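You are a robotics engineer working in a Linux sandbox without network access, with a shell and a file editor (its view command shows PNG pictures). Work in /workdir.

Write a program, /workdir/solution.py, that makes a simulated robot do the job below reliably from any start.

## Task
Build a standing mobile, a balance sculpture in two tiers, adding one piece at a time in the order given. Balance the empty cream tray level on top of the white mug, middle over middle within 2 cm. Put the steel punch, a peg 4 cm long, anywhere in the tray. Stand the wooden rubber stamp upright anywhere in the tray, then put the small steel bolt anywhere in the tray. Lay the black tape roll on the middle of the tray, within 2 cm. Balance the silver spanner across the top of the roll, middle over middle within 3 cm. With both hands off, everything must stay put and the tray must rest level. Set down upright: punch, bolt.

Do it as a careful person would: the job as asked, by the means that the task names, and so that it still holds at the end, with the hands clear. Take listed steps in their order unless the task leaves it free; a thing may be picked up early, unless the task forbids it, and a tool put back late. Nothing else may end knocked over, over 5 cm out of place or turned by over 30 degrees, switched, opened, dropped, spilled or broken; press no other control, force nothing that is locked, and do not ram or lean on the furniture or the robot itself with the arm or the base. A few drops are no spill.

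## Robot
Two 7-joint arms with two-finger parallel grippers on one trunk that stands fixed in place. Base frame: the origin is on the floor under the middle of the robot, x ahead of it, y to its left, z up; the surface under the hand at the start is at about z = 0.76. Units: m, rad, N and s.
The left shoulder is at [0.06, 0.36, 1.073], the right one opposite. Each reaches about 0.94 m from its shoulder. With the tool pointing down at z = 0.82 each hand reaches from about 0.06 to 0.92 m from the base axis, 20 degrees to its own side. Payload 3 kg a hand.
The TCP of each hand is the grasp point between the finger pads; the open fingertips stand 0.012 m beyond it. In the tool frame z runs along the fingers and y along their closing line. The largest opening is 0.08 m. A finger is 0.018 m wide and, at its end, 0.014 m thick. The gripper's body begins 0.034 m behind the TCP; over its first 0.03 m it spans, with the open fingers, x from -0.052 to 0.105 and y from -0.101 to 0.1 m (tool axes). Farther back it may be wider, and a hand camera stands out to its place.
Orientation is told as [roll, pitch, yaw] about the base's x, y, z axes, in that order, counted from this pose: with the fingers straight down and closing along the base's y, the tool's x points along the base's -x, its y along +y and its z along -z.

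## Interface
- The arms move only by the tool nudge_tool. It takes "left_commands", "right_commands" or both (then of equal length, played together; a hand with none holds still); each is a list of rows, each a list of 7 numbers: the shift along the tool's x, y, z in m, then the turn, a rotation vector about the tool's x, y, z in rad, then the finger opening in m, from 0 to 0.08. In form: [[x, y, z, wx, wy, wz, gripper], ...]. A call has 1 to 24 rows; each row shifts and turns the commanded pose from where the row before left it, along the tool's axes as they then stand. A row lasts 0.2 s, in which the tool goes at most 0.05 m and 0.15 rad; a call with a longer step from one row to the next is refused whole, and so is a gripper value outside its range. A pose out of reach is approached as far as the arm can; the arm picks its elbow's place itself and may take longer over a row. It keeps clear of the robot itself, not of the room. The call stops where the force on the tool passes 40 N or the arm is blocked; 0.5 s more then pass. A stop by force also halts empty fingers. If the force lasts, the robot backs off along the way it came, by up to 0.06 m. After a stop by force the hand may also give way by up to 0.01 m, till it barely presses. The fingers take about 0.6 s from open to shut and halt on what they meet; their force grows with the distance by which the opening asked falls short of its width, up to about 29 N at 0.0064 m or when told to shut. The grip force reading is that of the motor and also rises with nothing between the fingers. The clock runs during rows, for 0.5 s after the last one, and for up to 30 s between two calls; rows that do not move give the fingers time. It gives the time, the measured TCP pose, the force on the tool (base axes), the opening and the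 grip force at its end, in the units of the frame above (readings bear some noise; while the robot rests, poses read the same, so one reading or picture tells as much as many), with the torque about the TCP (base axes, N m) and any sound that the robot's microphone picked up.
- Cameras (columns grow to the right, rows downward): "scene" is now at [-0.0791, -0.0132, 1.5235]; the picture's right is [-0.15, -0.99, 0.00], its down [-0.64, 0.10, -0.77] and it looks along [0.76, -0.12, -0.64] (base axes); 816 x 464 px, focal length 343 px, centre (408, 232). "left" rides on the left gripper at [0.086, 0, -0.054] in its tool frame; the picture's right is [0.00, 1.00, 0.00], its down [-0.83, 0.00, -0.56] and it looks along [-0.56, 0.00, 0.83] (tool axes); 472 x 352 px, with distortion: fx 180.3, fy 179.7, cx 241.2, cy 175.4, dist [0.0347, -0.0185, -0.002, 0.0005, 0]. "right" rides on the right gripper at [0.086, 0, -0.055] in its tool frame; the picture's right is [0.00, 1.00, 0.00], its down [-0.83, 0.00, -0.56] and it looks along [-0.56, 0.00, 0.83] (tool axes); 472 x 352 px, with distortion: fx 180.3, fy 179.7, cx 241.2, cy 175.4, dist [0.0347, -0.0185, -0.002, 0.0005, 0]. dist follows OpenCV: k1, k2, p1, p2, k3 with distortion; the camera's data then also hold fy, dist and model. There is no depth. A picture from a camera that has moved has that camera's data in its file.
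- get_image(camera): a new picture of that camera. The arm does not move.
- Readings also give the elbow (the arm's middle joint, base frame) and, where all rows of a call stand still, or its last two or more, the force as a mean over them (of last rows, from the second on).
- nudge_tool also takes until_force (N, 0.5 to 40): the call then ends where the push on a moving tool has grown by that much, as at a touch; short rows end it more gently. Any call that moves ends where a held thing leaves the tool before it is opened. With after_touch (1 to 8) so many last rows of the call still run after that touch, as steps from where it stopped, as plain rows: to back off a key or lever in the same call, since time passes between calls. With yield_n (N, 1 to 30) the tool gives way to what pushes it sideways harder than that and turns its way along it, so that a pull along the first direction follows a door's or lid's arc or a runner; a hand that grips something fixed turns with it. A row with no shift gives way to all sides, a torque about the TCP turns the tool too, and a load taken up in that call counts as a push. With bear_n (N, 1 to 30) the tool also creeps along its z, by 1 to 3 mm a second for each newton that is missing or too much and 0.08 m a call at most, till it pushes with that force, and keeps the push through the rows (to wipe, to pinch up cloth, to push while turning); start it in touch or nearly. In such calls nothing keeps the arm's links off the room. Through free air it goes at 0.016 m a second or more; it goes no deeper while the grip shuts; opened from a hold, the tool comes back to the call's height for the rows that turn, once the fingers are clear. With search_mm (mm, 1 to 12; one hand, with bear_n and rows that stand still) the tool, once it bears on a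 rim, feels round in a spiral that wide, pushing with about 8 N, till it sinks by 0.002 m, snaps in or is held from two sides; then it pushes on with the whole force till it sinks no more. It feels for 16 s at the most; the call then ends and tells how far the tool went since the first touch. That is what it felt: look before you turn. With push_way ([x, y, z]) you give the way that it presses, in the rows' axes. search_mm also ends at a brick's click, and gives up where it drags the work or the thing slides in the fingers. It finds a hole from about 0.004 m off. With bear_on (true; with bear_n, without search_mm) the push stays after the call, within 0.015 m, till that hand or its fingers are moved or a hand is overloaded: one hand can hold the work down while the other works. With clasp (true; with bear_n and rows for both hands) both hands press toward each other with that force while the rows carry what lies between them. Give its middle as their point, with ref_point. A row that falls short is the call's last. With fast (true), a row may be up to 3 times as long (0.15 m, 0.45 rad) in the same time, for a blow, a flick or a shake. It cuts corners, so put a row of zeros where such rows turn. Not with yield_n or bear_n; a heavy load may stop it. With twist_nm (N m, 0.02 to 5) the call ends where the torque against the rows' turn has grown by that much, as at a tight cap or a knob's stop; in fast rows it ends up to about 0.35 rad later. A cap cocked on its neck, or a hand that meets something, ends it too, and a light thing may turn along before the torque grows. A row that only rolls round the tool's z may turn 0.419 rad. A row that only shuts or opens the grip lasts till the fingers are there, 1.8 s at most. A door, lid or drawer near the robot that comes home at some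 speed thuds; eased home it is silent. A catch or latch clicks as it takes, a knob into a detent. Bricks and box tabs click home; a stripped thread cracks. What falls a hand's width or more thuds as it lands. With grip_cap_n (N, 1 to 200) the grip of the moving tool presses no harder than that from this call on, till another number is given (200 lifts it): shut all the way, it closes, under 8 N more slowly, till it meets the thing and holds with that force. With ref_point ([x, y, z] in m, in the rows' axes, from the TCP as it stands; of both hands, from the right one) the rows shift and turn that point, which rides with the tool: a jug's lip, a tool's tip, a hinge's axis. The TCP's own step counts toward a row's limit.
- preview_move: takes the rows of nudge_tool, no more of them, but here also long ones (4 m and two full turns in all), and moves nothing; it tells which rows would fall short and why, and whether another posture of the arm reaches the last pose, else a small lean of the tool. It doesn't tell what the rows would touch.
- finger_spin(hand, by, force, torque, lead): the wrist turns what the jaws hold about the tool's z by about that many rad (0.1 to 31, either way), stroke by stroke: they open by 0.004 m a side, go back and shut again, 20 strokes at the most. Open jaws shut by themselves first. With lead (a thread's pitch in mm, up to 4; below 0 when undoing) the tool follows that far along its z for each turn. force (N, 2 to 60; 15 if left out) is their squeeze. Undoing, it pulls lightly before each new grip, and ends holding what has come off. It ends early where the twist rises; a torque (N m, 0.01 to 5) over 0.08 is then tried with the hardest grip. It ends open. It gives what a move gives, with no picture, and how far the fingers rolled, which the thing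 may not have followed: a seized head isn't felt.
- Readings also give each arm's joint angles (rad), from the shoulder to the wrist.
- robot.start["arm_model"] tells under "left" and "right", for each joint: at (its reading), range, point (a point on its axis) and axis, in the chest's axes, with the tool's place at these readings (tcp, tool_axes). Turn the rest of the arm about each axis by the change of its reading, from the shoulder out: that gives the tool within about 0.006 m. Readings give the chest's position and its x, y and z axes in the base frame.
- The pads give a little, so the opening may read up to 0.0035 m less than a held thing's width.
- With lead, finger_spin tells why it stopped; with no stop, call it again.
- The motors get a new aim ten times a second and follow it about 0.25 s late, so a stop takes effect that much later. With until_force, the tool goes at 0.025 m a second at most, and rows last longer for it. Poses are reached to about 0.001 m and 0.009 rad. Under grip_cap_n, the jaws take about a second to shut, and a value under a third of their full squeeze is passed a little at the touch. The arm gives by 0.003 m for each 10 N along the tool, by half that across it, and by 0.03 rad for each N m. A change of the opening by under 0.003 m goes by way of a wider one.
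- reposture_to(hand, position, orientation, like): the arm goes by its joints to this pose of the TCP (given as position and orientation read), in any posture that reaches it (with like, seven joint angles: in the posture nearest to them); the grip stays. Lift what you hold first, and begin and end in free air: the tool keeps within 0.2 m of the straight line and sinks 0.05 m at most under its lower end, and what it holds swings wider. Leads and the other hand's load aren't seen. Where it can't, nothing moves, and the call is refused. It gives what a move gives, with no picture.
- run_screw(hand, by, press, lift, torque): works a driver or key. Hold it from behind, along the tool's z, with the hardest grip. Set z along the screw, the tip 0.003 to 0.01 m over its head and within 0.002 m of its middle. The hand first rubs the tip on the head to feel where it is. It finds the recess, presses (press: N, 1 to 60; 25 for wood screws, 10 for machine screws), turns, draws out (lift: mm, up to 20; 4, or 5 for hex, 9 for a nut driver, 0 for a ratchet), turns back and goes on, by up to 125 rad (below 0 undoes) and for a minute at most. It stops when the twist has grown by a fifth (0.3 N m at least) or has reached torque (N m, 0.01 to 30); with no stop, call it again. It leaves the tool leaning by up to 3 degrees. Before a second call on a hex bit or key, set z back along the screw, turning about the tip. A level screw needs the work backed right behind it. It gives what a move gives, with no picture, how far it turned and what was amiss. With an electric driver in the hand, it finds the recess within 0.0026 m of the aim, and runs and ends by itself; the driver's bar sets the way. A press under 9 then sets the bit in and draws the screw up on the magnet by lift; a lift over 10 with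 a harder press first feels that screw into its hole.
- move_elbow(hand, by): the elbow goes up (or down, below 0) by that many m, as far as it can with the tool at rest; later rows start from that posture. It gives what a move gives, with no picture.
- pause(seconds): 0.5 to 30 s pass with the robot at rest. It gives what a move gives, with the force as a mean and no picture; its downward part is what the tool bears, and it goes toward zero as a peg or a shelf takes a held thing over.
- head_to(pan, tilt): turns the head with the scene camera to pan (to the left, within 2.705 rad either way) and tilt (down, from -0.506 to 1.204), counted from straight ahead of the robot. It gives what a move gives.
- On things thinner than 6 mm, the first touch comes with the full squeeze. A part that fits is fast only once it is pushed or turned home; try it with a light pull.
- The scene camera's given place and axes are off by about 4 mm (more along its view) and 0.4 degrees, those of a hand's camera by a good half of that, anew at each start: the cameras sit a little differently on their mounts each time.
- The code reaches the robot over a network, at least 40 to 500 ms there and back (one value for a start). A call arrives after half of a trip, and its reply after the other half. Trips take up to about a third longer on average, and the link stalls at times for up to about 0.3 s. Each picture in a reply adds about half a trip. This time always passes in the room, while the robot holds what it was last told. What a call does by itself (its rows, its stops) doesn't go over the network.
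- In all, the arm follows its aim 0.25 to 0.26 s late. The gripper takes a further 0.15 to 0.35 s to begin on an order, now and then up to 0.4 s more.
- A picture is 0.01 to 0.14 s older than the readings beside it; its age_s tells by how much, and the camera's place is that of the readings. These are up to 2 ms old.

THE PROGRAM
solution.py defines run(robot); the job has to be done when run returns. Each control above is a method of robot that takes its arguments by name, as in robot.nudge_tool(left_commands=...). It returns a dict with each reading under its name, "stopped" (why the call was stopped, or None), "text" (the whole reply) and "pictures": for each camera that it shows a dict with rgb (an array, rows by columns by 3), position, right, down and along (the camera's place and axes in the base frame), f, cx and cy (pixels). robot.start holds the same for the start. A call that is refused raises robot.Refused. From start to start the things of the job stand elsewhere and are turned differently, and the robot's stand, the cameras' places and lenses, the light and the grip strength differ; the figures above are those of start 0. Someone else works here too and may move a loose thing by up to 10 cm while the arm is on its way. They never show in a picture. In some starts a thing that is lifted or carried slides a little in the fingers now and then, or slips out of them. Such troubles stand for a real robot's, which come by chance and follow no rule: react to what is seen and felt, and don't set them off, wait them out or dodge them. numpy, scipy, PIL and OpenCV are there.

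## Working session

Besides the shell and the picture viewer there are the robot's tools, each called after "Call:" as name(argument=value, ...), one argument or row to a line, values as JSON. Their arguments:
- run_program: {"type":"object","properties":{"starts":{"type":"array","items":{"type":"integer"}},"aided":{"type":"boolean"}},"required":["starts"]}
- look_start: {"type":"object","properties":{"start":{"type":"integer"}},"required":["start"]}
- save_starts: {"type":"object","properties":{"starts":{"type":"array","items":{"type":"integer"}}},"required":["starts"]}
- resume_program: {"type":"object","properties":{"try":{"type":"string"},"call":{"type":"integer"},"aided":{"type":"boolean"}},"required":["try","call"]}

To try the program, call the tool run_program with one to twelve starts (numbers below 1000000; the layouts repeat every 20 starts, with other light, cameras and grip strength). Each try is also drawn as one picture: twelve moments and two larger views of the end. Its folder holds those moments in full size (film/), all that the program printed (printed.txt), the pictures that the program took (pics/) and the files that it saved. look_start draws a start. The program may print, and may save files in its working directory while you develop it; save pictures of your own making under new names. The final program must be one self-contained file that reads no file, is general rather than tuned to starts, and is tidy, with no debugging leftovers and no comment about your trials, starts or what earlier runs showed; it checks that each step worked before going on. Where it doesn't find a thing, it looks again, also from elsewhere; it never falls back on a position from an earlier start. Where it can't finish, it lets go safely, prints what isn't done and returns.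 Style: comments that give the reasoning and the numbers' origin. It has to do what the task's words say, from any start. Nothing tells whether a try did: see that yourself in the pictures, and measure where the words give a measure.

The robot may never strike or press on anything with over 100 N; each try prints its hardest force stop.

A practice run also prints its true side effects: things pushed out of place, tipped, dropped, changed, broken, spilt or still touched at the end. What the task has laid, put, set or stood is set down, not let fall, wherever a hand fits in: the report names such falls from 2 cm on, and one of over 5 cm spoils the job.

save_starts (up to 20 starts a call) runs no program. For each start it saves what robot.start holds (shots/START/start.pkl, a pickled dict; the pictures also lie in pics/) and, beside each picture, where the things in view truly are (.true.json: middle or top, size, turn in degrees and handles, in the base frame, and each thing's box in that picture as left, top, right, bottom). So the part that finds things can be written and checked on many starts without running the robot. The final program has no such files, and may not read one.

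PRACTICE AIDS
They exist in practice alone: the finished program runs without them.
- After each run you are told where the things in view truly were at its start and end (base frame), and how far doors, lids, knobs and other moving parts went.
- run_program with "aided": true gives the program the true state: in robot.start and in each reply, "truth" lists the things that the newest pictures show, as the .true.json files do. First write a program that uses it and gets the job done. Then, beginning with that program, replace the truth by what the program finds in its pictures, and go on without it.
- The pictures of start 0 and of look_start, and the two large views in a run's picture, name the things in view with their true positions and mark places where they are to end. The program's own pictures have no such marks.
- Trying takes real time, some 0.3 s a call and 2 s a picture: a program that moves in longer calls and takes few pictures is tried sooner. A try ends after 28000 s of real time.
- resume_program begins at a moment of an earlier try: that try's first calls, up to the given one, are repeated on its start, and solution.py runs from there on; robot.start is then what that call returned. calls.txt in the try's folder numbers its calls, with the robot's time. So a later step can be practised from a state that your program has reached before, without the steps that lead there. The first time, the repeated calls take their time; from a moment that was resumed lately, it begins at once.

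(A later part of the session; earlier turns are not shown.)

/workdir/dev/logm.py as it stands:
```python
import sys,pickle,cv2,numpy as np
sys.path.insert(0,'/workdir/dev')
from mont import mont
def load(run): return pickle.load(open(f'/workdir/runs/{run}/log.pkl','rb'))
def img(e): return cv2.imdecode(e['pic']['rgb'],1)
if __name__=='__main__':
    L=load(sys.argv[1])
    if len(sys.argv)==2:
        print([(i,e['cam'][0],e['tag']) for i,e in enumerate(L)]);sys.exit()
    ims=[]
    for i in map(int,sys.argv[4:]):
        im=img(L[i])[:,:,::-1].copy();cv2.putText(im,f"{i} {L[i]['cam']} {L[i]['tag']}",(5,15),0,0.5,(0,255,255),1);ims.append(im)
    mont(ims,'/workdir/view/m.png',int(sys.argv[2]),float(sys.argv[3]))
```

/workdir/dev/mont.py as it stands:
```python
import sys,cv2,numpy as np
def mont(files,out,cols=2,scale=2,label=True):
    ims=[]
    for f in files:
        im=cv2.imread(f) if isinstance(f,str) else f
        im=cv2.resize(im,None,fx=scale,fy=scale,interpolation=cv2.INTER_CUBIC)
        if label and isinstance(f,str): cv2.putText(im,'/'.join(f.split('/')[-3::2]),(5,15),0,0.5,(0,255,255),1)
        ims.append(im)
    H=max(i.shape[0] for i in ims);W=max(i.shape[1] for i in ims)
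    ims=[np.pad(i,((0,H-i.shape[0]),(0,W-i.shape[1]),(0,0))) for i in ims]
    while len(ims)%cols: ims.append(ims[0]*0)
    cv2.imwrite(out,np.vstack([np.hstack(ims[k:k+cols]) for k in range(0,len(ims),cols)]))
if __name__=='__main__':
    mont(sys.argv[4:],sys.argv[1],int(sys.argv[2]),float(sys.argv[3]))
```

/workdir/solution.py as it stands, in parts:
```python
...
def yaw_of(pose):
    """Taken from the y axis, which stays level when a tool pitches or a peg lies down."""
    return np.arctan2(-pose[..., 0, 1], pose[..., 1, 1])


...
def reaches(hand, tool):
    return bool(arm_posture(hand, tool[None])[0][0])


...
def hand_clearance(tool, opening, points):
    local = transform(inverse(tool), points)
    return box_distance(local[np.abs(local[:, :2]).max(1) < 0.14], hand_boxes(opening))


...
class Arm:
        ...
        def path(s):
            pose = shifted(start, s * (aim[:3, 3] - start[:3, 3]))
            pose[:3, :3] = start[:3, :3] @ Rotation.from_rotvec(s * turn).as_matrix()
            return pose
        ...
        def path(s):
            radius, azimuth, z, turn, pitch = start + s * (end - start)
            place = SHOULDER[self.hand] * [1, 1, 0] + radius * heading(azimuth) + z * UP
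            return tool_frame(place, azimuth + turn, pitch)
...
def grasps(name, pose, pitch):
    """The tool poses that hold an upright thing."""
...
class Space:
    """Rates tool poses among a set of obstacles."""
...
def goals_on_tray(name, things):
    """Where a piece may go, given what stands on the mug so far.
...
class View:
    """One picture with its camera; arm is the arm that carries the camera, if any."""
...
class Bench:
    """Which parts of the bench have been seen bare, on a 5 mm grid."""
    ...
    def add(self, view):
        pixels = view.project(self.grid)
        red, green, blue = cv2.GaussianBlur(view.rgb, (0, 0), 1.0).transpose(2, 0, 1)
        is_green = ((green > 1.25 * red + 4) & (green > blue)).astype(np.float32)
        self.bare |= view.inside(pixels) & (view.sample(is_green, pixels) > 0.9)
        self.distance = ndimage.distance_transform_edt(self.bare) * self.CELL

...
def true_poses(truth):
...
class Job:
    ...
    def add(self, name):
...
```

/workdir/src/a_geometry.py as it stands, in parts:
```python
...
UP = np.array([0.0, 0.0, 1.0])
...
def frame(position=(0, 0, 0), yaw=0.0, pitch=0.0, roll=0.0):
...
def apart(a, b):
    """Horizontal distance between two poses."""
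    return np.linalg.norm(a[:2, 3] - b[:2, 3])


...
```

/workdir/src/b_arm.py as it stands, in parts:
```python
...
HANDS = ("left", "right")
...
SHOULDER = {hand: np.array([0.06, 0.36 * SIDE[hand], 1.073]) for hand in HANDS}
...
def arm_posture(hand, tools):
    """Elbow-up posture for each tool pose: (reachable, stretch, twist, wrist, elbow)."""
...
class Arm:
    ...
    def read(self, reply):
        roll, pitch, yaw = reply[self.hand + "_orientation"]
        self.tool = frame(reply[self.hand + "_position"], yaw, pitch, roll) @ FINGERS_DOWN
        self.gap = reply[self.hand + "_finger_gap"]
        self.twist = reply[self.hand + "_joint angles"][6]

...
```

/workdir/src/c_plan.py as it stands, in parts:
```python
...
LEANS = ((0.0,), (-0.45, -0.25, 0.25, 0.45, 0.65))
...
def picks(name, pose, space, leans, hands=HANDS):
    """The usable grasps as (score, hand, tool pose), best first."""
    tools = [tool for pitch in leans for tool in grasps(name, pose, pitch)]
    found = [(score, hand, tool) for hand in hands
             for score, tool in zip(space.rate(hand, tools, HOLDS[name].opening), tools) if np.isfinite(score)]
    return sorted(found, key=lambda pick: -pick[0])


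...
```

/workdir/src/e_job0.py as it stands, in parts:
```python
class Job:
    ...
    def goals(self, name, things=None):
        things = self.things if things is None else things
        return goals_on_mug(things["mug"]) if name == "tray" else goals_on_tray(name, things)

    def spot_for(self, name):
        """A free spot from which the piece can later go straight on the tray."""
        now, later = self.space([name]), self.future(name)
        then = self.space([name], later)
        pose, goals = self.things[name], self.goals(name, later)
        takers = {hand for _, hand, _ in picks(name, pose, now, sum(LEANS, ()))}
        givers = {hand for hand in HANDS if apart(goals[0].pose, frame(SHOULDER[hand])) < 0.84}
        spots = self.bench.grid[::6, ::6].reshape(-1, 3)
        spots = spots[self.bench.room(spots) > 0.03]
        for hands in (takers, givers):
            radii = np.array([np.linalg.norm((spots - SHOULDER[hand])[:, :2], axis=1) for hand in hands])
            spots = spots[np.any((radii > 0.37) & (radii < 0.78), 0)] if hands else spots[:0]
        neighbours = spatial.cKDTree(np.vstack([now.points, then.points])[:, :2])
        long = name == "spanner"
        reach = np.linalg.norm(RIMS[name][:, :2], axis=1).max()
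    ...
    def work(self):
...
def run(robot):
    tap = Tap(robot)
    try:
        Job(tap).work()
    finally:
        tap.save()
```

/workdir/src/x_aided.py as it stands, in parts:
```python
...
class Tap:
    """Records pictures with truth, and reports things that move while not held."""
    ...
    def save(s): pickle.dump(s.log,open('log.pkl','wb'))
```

View /workdir/view/m2.png

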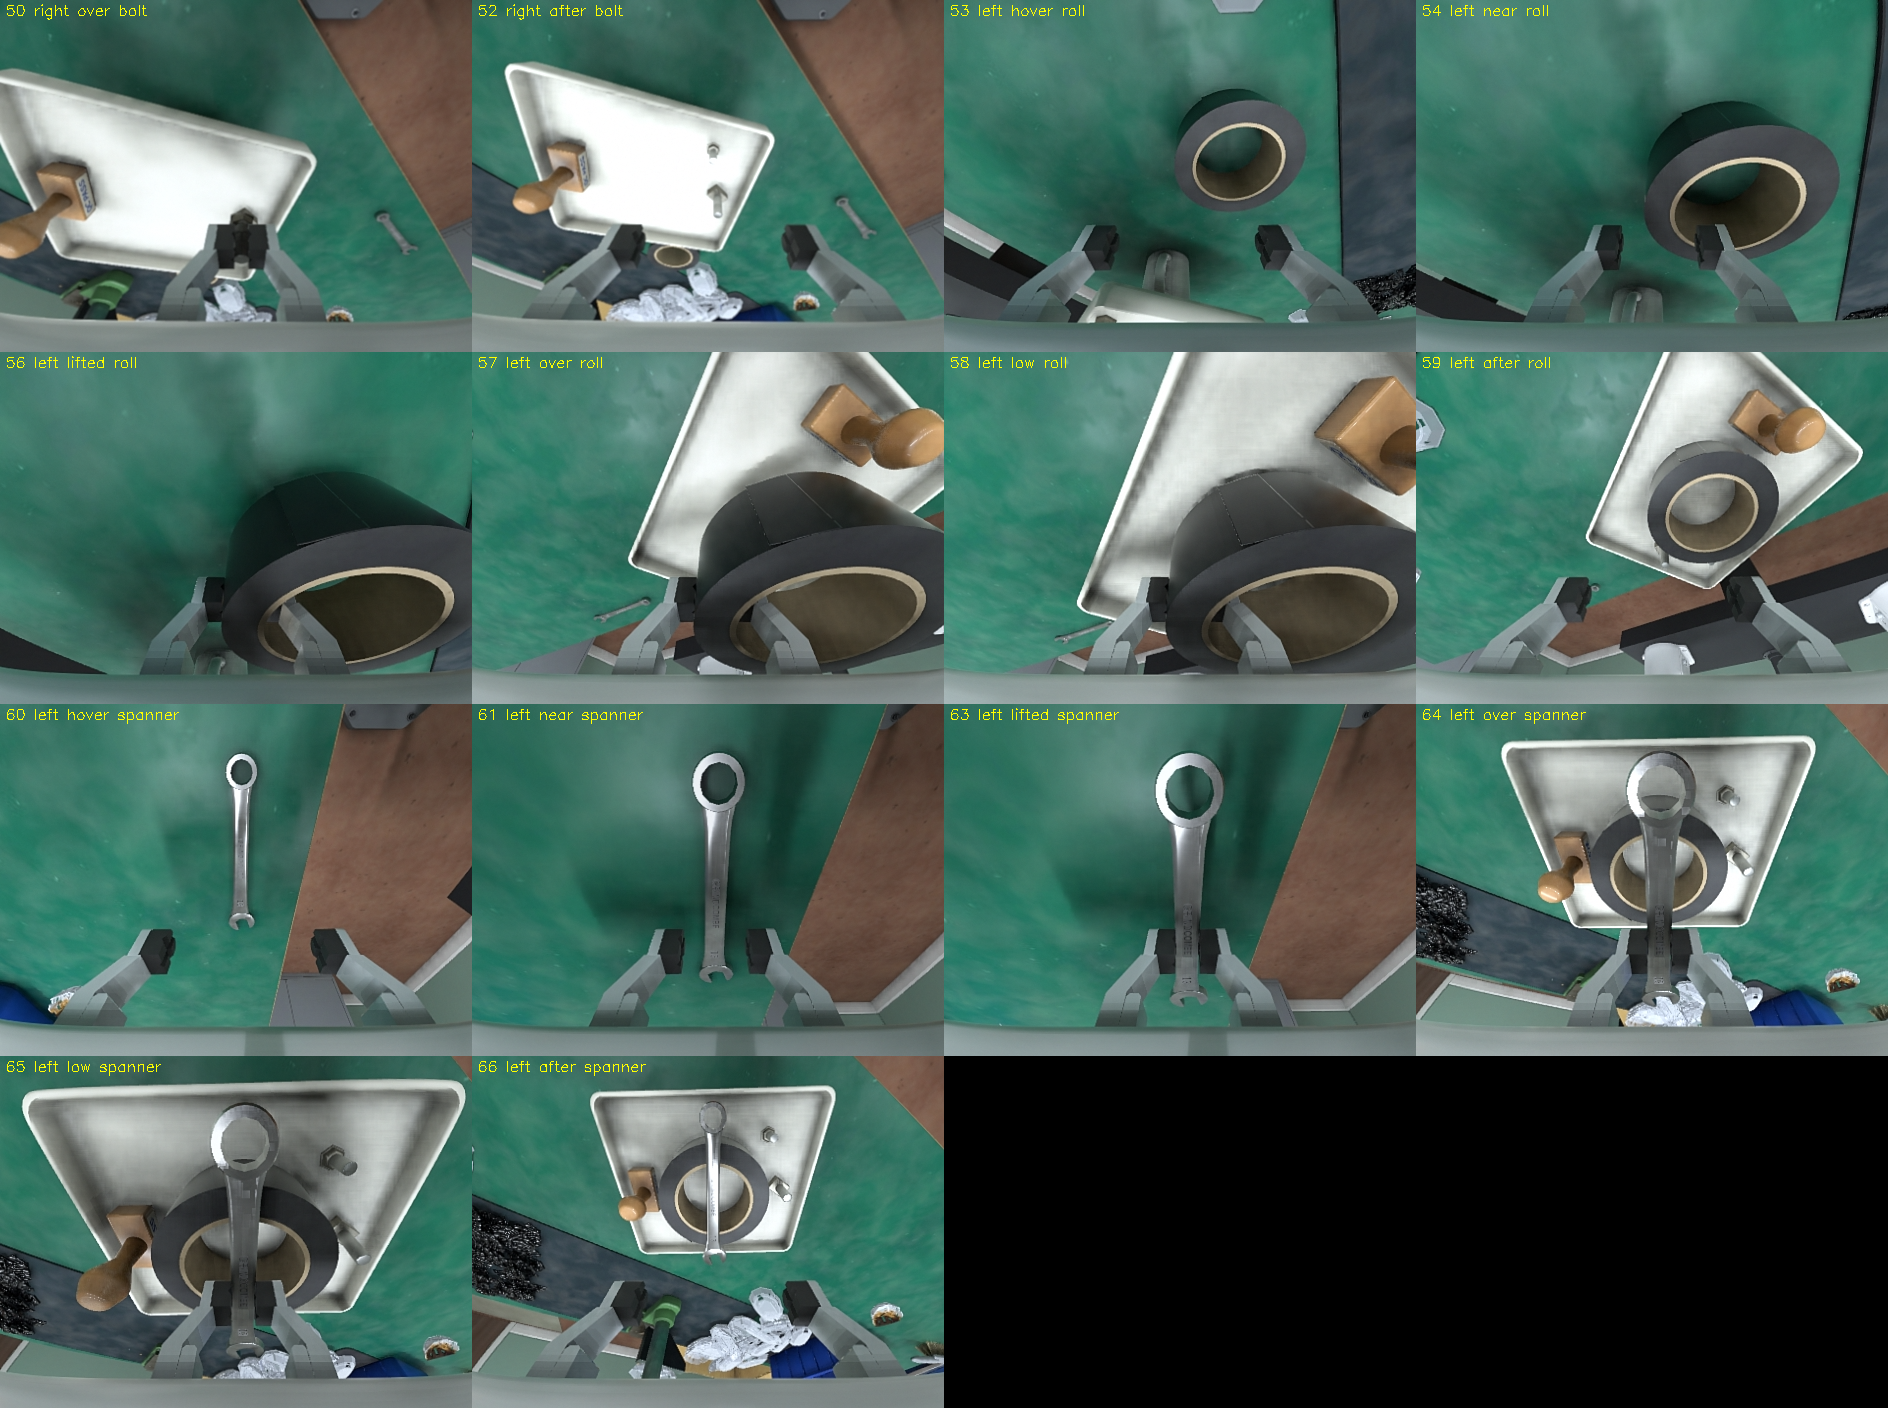

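View /workdir/view/m3.png

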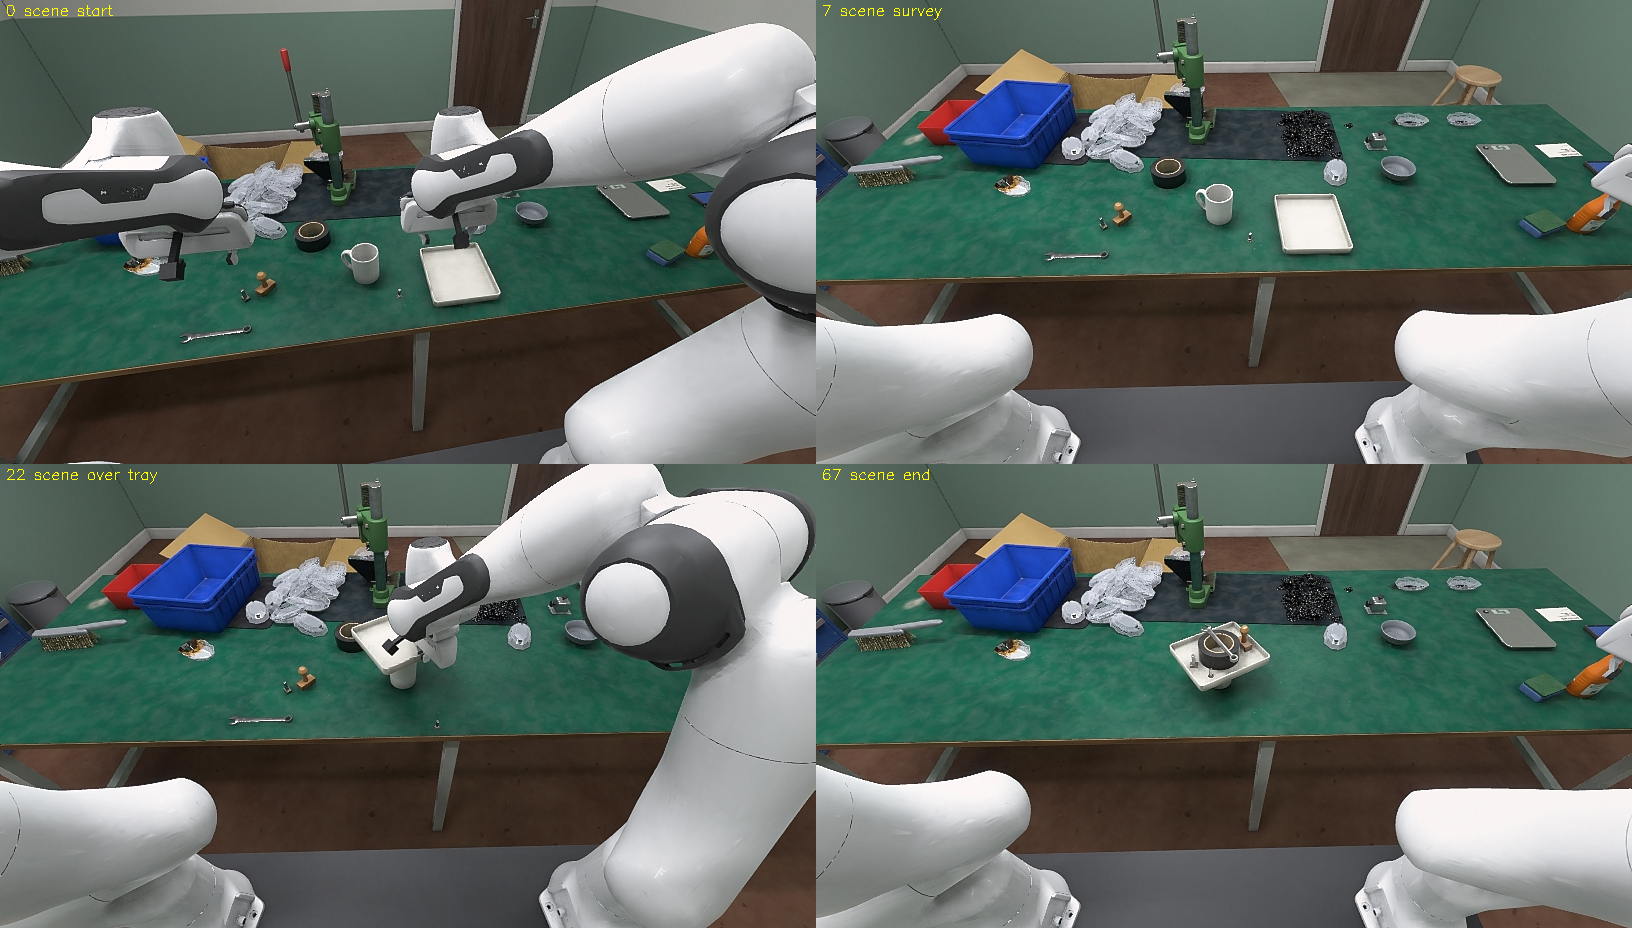

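```bash
cd /workdir; tail -n 22 runs/005_start7/printed.txt | cut -c1-220; python dev/logm.py 005_start7; cat > /tmp/t.py <<'E'
import sys;sys.path.insert(0,'/workdir');sys.path.insert(0,'/workdir/dev')
import solution as S,numpy as np
from logm import *
L=load('005_start7')
print({n:(np.round(p[:3,3],3).tolist(),round(np.degrees(S.yaw_of(p)))) for n,(p,t) in S.true_poses(L[-1]['truth']).items()})
E
python /tmp/t.py; python dev/logm.py 005_start7 2 1 7 -1
```

```text
relay roll
roll left score 0.0256 pick [0.853 0.196 0.796] yaw -45 pitch -14 place [0.676 0.076 0.794] yaw -45
gap 0.0178
   [153] ["stopped in row 11 (left hand): the force on the tool changed by as much as was asked; the commanded pose now lies on the row's line, as far along as the tool got"]
touch True [-0.6  0.2  2.4] gap 0.018
placed roll off by [-1.  0.  0.] tilt 0
roll right score 0.0234 pick [0.668 0.086 0.794] yaw -60 pitch 0 place [ 0.703 -0.161  0.893] yaw 135
gap 0.0207
   [180] ["stopped in row 13 (right hand): the force on the tool changed by as much as was asked; the commanded pose now lies on the row's line, as far along as the tool got"]
touch True [0.1 0.4 0.9] gap 0.0207
placed roll off by [0.  0.  0.5] tilt 0
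relay spanner
TROUBLE no free spot for the spanner
relay spanner
TROUBLE no free spot for the spanner
relay spanner
TROUBLE no free spot for the spanner
relay spanner
TROUBLE no free spot for the spanner
relay spanner
TROUBLE no free spot for the spanner
END {'tray': ([-1.0, -1.0, 95.0], 0), 'mug': ([0.0, 0.0, 0.0], 0), 'punch': ([-22.0, 76.0, 99.0], 0), 'stamp': ([20.0, -80.0, 99.0], 0), 'bolt': ([-71.0, 42.0, 99.0], 0), 'roll': ([-1.0, -1.0, 99.0], 0), 'spanner': ([-15
[(0, 's', 'start'), (1, 'r', 'start'), (2, 'l', 'start'), (3, 'l', 'survey'), (4, 'l', 'survey'), (5, 'r', 'survey'), (6, 'r', 'survey'), (7, 's', 'survey'), (8, 'r', 'hover tray'), (9, 'r', 'near tray'), (10, 'r', 'gripped tray'), (11, 'r', 'lifted tray'), (12, 'r', 'over tray'), (13, 's', 'over tray'), (14, 'r', 'low tray'), (15, 'r', 'after tray'), (16, 'r', 'hover punch'), (17, 'r', 'near punch'), (18, 'r', 'gripped punch'), (19, 'r', 'lifted punch'), (20, 'r', 'over punch'), (21, 'r', 'low punch'), (22, 'r', 'after punch'), (23, 'l', 'hover stamp'), (24, 'l', 'near stamp'), (25, 'l', 'gripped stamp'), (26, 'l', 'lifted stamp'), (27, 'l', 'over stamp'), (28, 'l', 'low stamp'), (29, 'l', 'after stamp'), (30, 'r', 'hover stamp'), (31, 'r', 'near stamp'), (32, 'r', 'gripped stamp'), (33, 'r', 'lifted stamp'), (34, 'r', 'over stamp'), (35, 'r', 'low stamp'), (36, 'r', 'after stamp'), (37, 'l', 'hover bolt'), (38, 'l', 'near bolt'), (39, 'l', 'gripped bolt'), (40, 'l', 'lifted bolt'), (41, 'l', 'over bolt'), (42, 'l', 'low bolt'), (43, 'l', 'after bolt'), (44, 'l', 'hover roll'), (45, 'l', 'near roll'), (46, 'l', 'gripped roll'), (47, 'l', 'lifted roll'), (48, 'l', 'over roll'), (49, 'l', 'low roll'), (50, 'l', 'after roll'), (51, 'r', 'hover roll'), (52, 'r', 'near roll'), (53, 'r', 'gripped roll'), (54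, 'r', 'lifted roll'), (55, 'r', 'over roll'), (56, 'r', 'low roll'), (57, 'r', 'after roll'), (58, 's', 'trouble spanner'), (59, 's', 'trouble spanner'), (60, 's', 'trouble spanner'), (61, 's', 'trouble spanner'), (62, 's', 'trouble spanner'), (63, 's', 'end')]
{'tray': ([0.669, -0.195, 0.854], -75), 'mug': ([0.67, -0.194, 0.76], 121), 'punch': ([0.648, -0.118, 0.859], 128), 'stamp': ([0.69, -0.274, 0.859], 15), 'bolt': ([0.599, -0.152, 0.859], -137), 'roll': ([0.669, -0.195, 0.859], -76), 'spanner': ([0.511, 0.421, 0.76], 90)}
```

View /workdir/view/m.png

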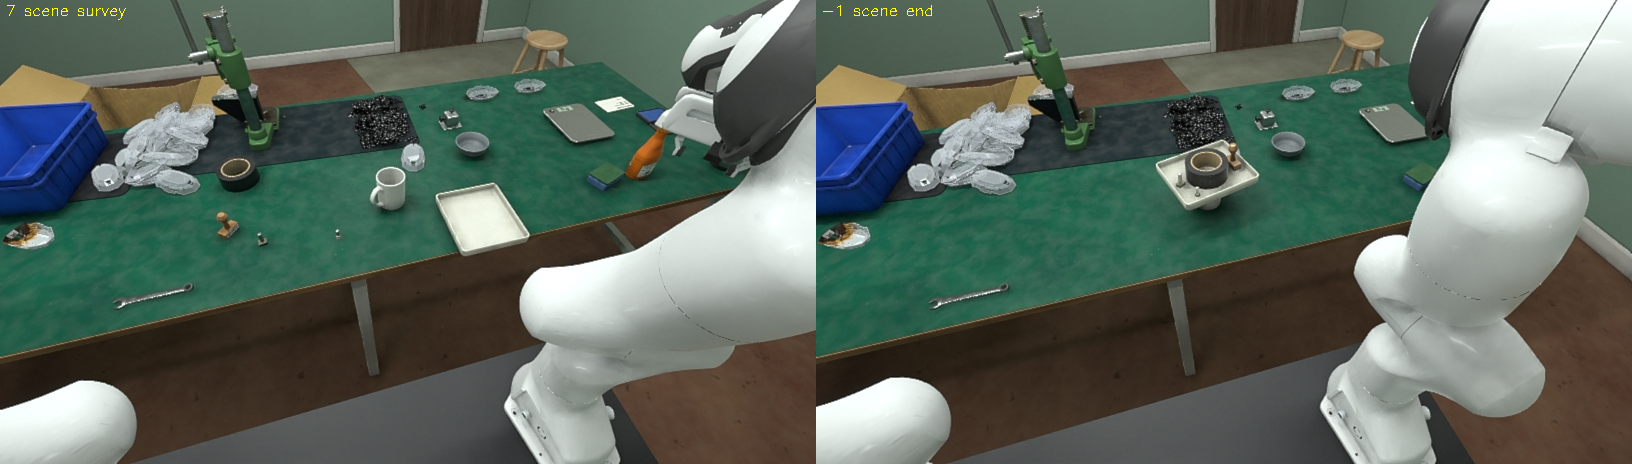

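```bash
cd /workdir/src; python - <<'E'
s=open('e_job0.py').read()
s=s.replace('''givers = {hand for hand in HANDS if apart(goals[0].pose, frame(SHOULDER[hand])) < 0.84}''','''givers = {hand for goal in goals for _, hand, _ in picks(name, goal.pose, then, LEANS[0])}''')
s=s.replace('''    tap = Tap(robot)
    try:
        Job(tap).work()
    finally:
        tap.save()''','''    import io, contextlib
    tap, buf = Tap(robot), io.StringIO()
    try:
        with contextlib.redirect_stdout(buf):
            Job(tap).work()
    finally:
        tap.save()
        open("log.txt", "w").write(buf.getvalue())
        print("\\n".join(l[:130] for l in buf.getvalue().split("\\n") if "TRUTH" in l or l.startswith(("TROUBLE", "TILTED")))[:700])''')
open('e_job0.py','w').write(s)
E
cat a_geometry.py b_arm.py c_plan.py d_view.py x_aided.py e_job0.py > ../solution.py; cd ..; python dev/fake.py 7 16 | cut -c1-150
```

```text
== 7 calls 151 13.8s
tray right score 0.0307 pick [ 0.529 -0.504  0.779] yaw -0 pitch 0 place [ 0.76  -0.17   0.874] yaw 105
punch right score 0.0233 pick [0.607 0.171 0.788] yaw 75 pitch 0 place [ 0.691 -0.271  0.887] yaw 105
stamp left score 0.0326 pick [0.672 0.256 0.815] yaw -128 pitch 0 place [ 0.648 -0.115  0.914] yaw -75
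bolt right score 0.0181 pick [ 0.576 -0.023  0.781] yaw -60 pitch 0 place [ 0.631 -0.267  0.88 ] yaw 30
relay roll
roll left score 0.0256 pick [0.853 0.196 0.796] yaw -45 pitch -14 place [0.646 0.076 0.794] yaw -45
roll right score 0.0207 pick [0.639 0.086 0.794] yaw 120 pitch 0 place [ 0.628 -0.218  0.893] yaw 120
relay spanner
TROUBLE no free spot for the spanner
relay spanner
TROUBLE no free spot for the spanner
relay spanner
TROUBLE no free spot for the spanner
relay spanner
TROUBLE no free spot for the spanner
relay spanner
TROUBLE no free spot for the spanner
== 16 calls 163 11.9s
clearing bolt
bolt right score 0.0225 pick [ 0.513 -0.499  0.781] yaw 165 pitch 0 place [ 0.62  -0.49   0.781] yaw -60
tray right score 0.0305 pick [ 0.112 -0.741  0.779] yaw -45 pitch 0 place [ 0.464 -0.557  0.874] yaw -116
punch right score 0.0159 pick [ 0.48  -0.291  0.788] yaw 60 pitch 14 place [ 0.416 -0.444  0.887] yaw 60
stamp right score 0.0285 pick [ 0.656 -0.365  0.815] yaw 136 pitch 0 place [ 0.345 -0.59   0.914] yaw 64
bolt right score 0.0224 pick [ 0.62  -0.49   0.781] yaw -45 pitch 0 place [ 0.457 -0.486  0.88 ] yaw -15
roll right score 0.0251 pick [ 0.707 -0.68   0.796] yaw 45 pitch 0 place [ 0.428 -0.516  0.893] yaw 90
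spanner right score 0.0116 pick [ 0.742 -0.153  0.775] yaw 45 pitch 14 place [ 0.381 -0.516  0.922] yaw -26
```

```bash
cd /workdir; cat > /tmp/t.py <<'E'
import sys;sys.path.insert(0,'/workdir');sys.path.insert(0,'/workdir/dev')
import solution as S,numpy as np
from logm import *
L=load('005_start7')
T={n:p for n,(p,t) in S.true_poses(L[-1]['truth']).items()}
b=S.Bench()
for e in L:
    p=dict(e['pic']);p['rgb']=img(e);b.add(S.View(p))
sp=S.Space({n:p for n,p in T.items() if n!='spanner'},b)
for g in S.goals_on_tray('spanner',T):
    for pitch in (0,0.25,-0.25):
        for t in S.grasps('spanner',g.pose,pitch):
            print(round(np.degrees(S.yaw_of(t))),pitch,[ (S.reaches(h,t)) for h in S.HANDS],round(S.hand_clearance(t,0.025,sp.points),4),round(S.hand_clearance(t,0.036,sp.points),4))
    break
E
python /tmp/t.py
```

```text
-165 0 [False, True] 0.0094 0.004
15 0 [False, True] 0.0094 0.004
-165 0.25 [False, True] 0.0094 0.0041
15 0.25 [False, True] 0.0094 0.0041
-165 -0.25 [False, True] 0.0094 0.0041
15 -0.25 [False, True] 0.0094 0.0041
```

```bash
cd /workdir/src; python - <<'E'
s=open('e_job0.py').read()
s=s.replace('''givers = {hand for goal in goals for _, hand, _ in picks(name, goal.pose, then, LEANS[0])}''','''tools = np.array([tool for goal in goals for tool in grasps(name, goal.pose, 0.0)])
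        givers = {hand for hand in HANDS if arm_posture(hand, tools + frame(0.1 * UP) - np.eye(4))[0].any()}''')
open('e_job0.py','w').write(s)
E
cat a_geometry.py b_arm.py c_plan.py d_view.py x_aided.py e_job0.py > ../solution.py; cd ..; python dev/fake.py $(seq 0 19) | grep -E "==|TROUB|Error|!!" | tr '\n' ';'
```

```text
== 0 calls 186 16.4s;== 1 calls 207 17.0s;== 2 calls 166 11.8s;== 3 calls 164 16.3s;== 4 calls 189 16.9s;== 5 calls 140 10.4s;== 6 calls 184 16.2s;== 7 calls 188 23.4s;== 8 calls 182 14.3s;== 9 calls 164 14.3s;== 10 calls 211 14.8s;== 11 calls 182 13.3s;== 12 calls 186 15.2s;== 13 calls 140 10.7s;== 14 calls 209 19.7s;== 15 calls 187 15.7s;== 16 calls 163 13.5s;== 17 calls 184 17.9s;== 18 calls 170 9.8s;== 19 calls 185 14.5s;
```

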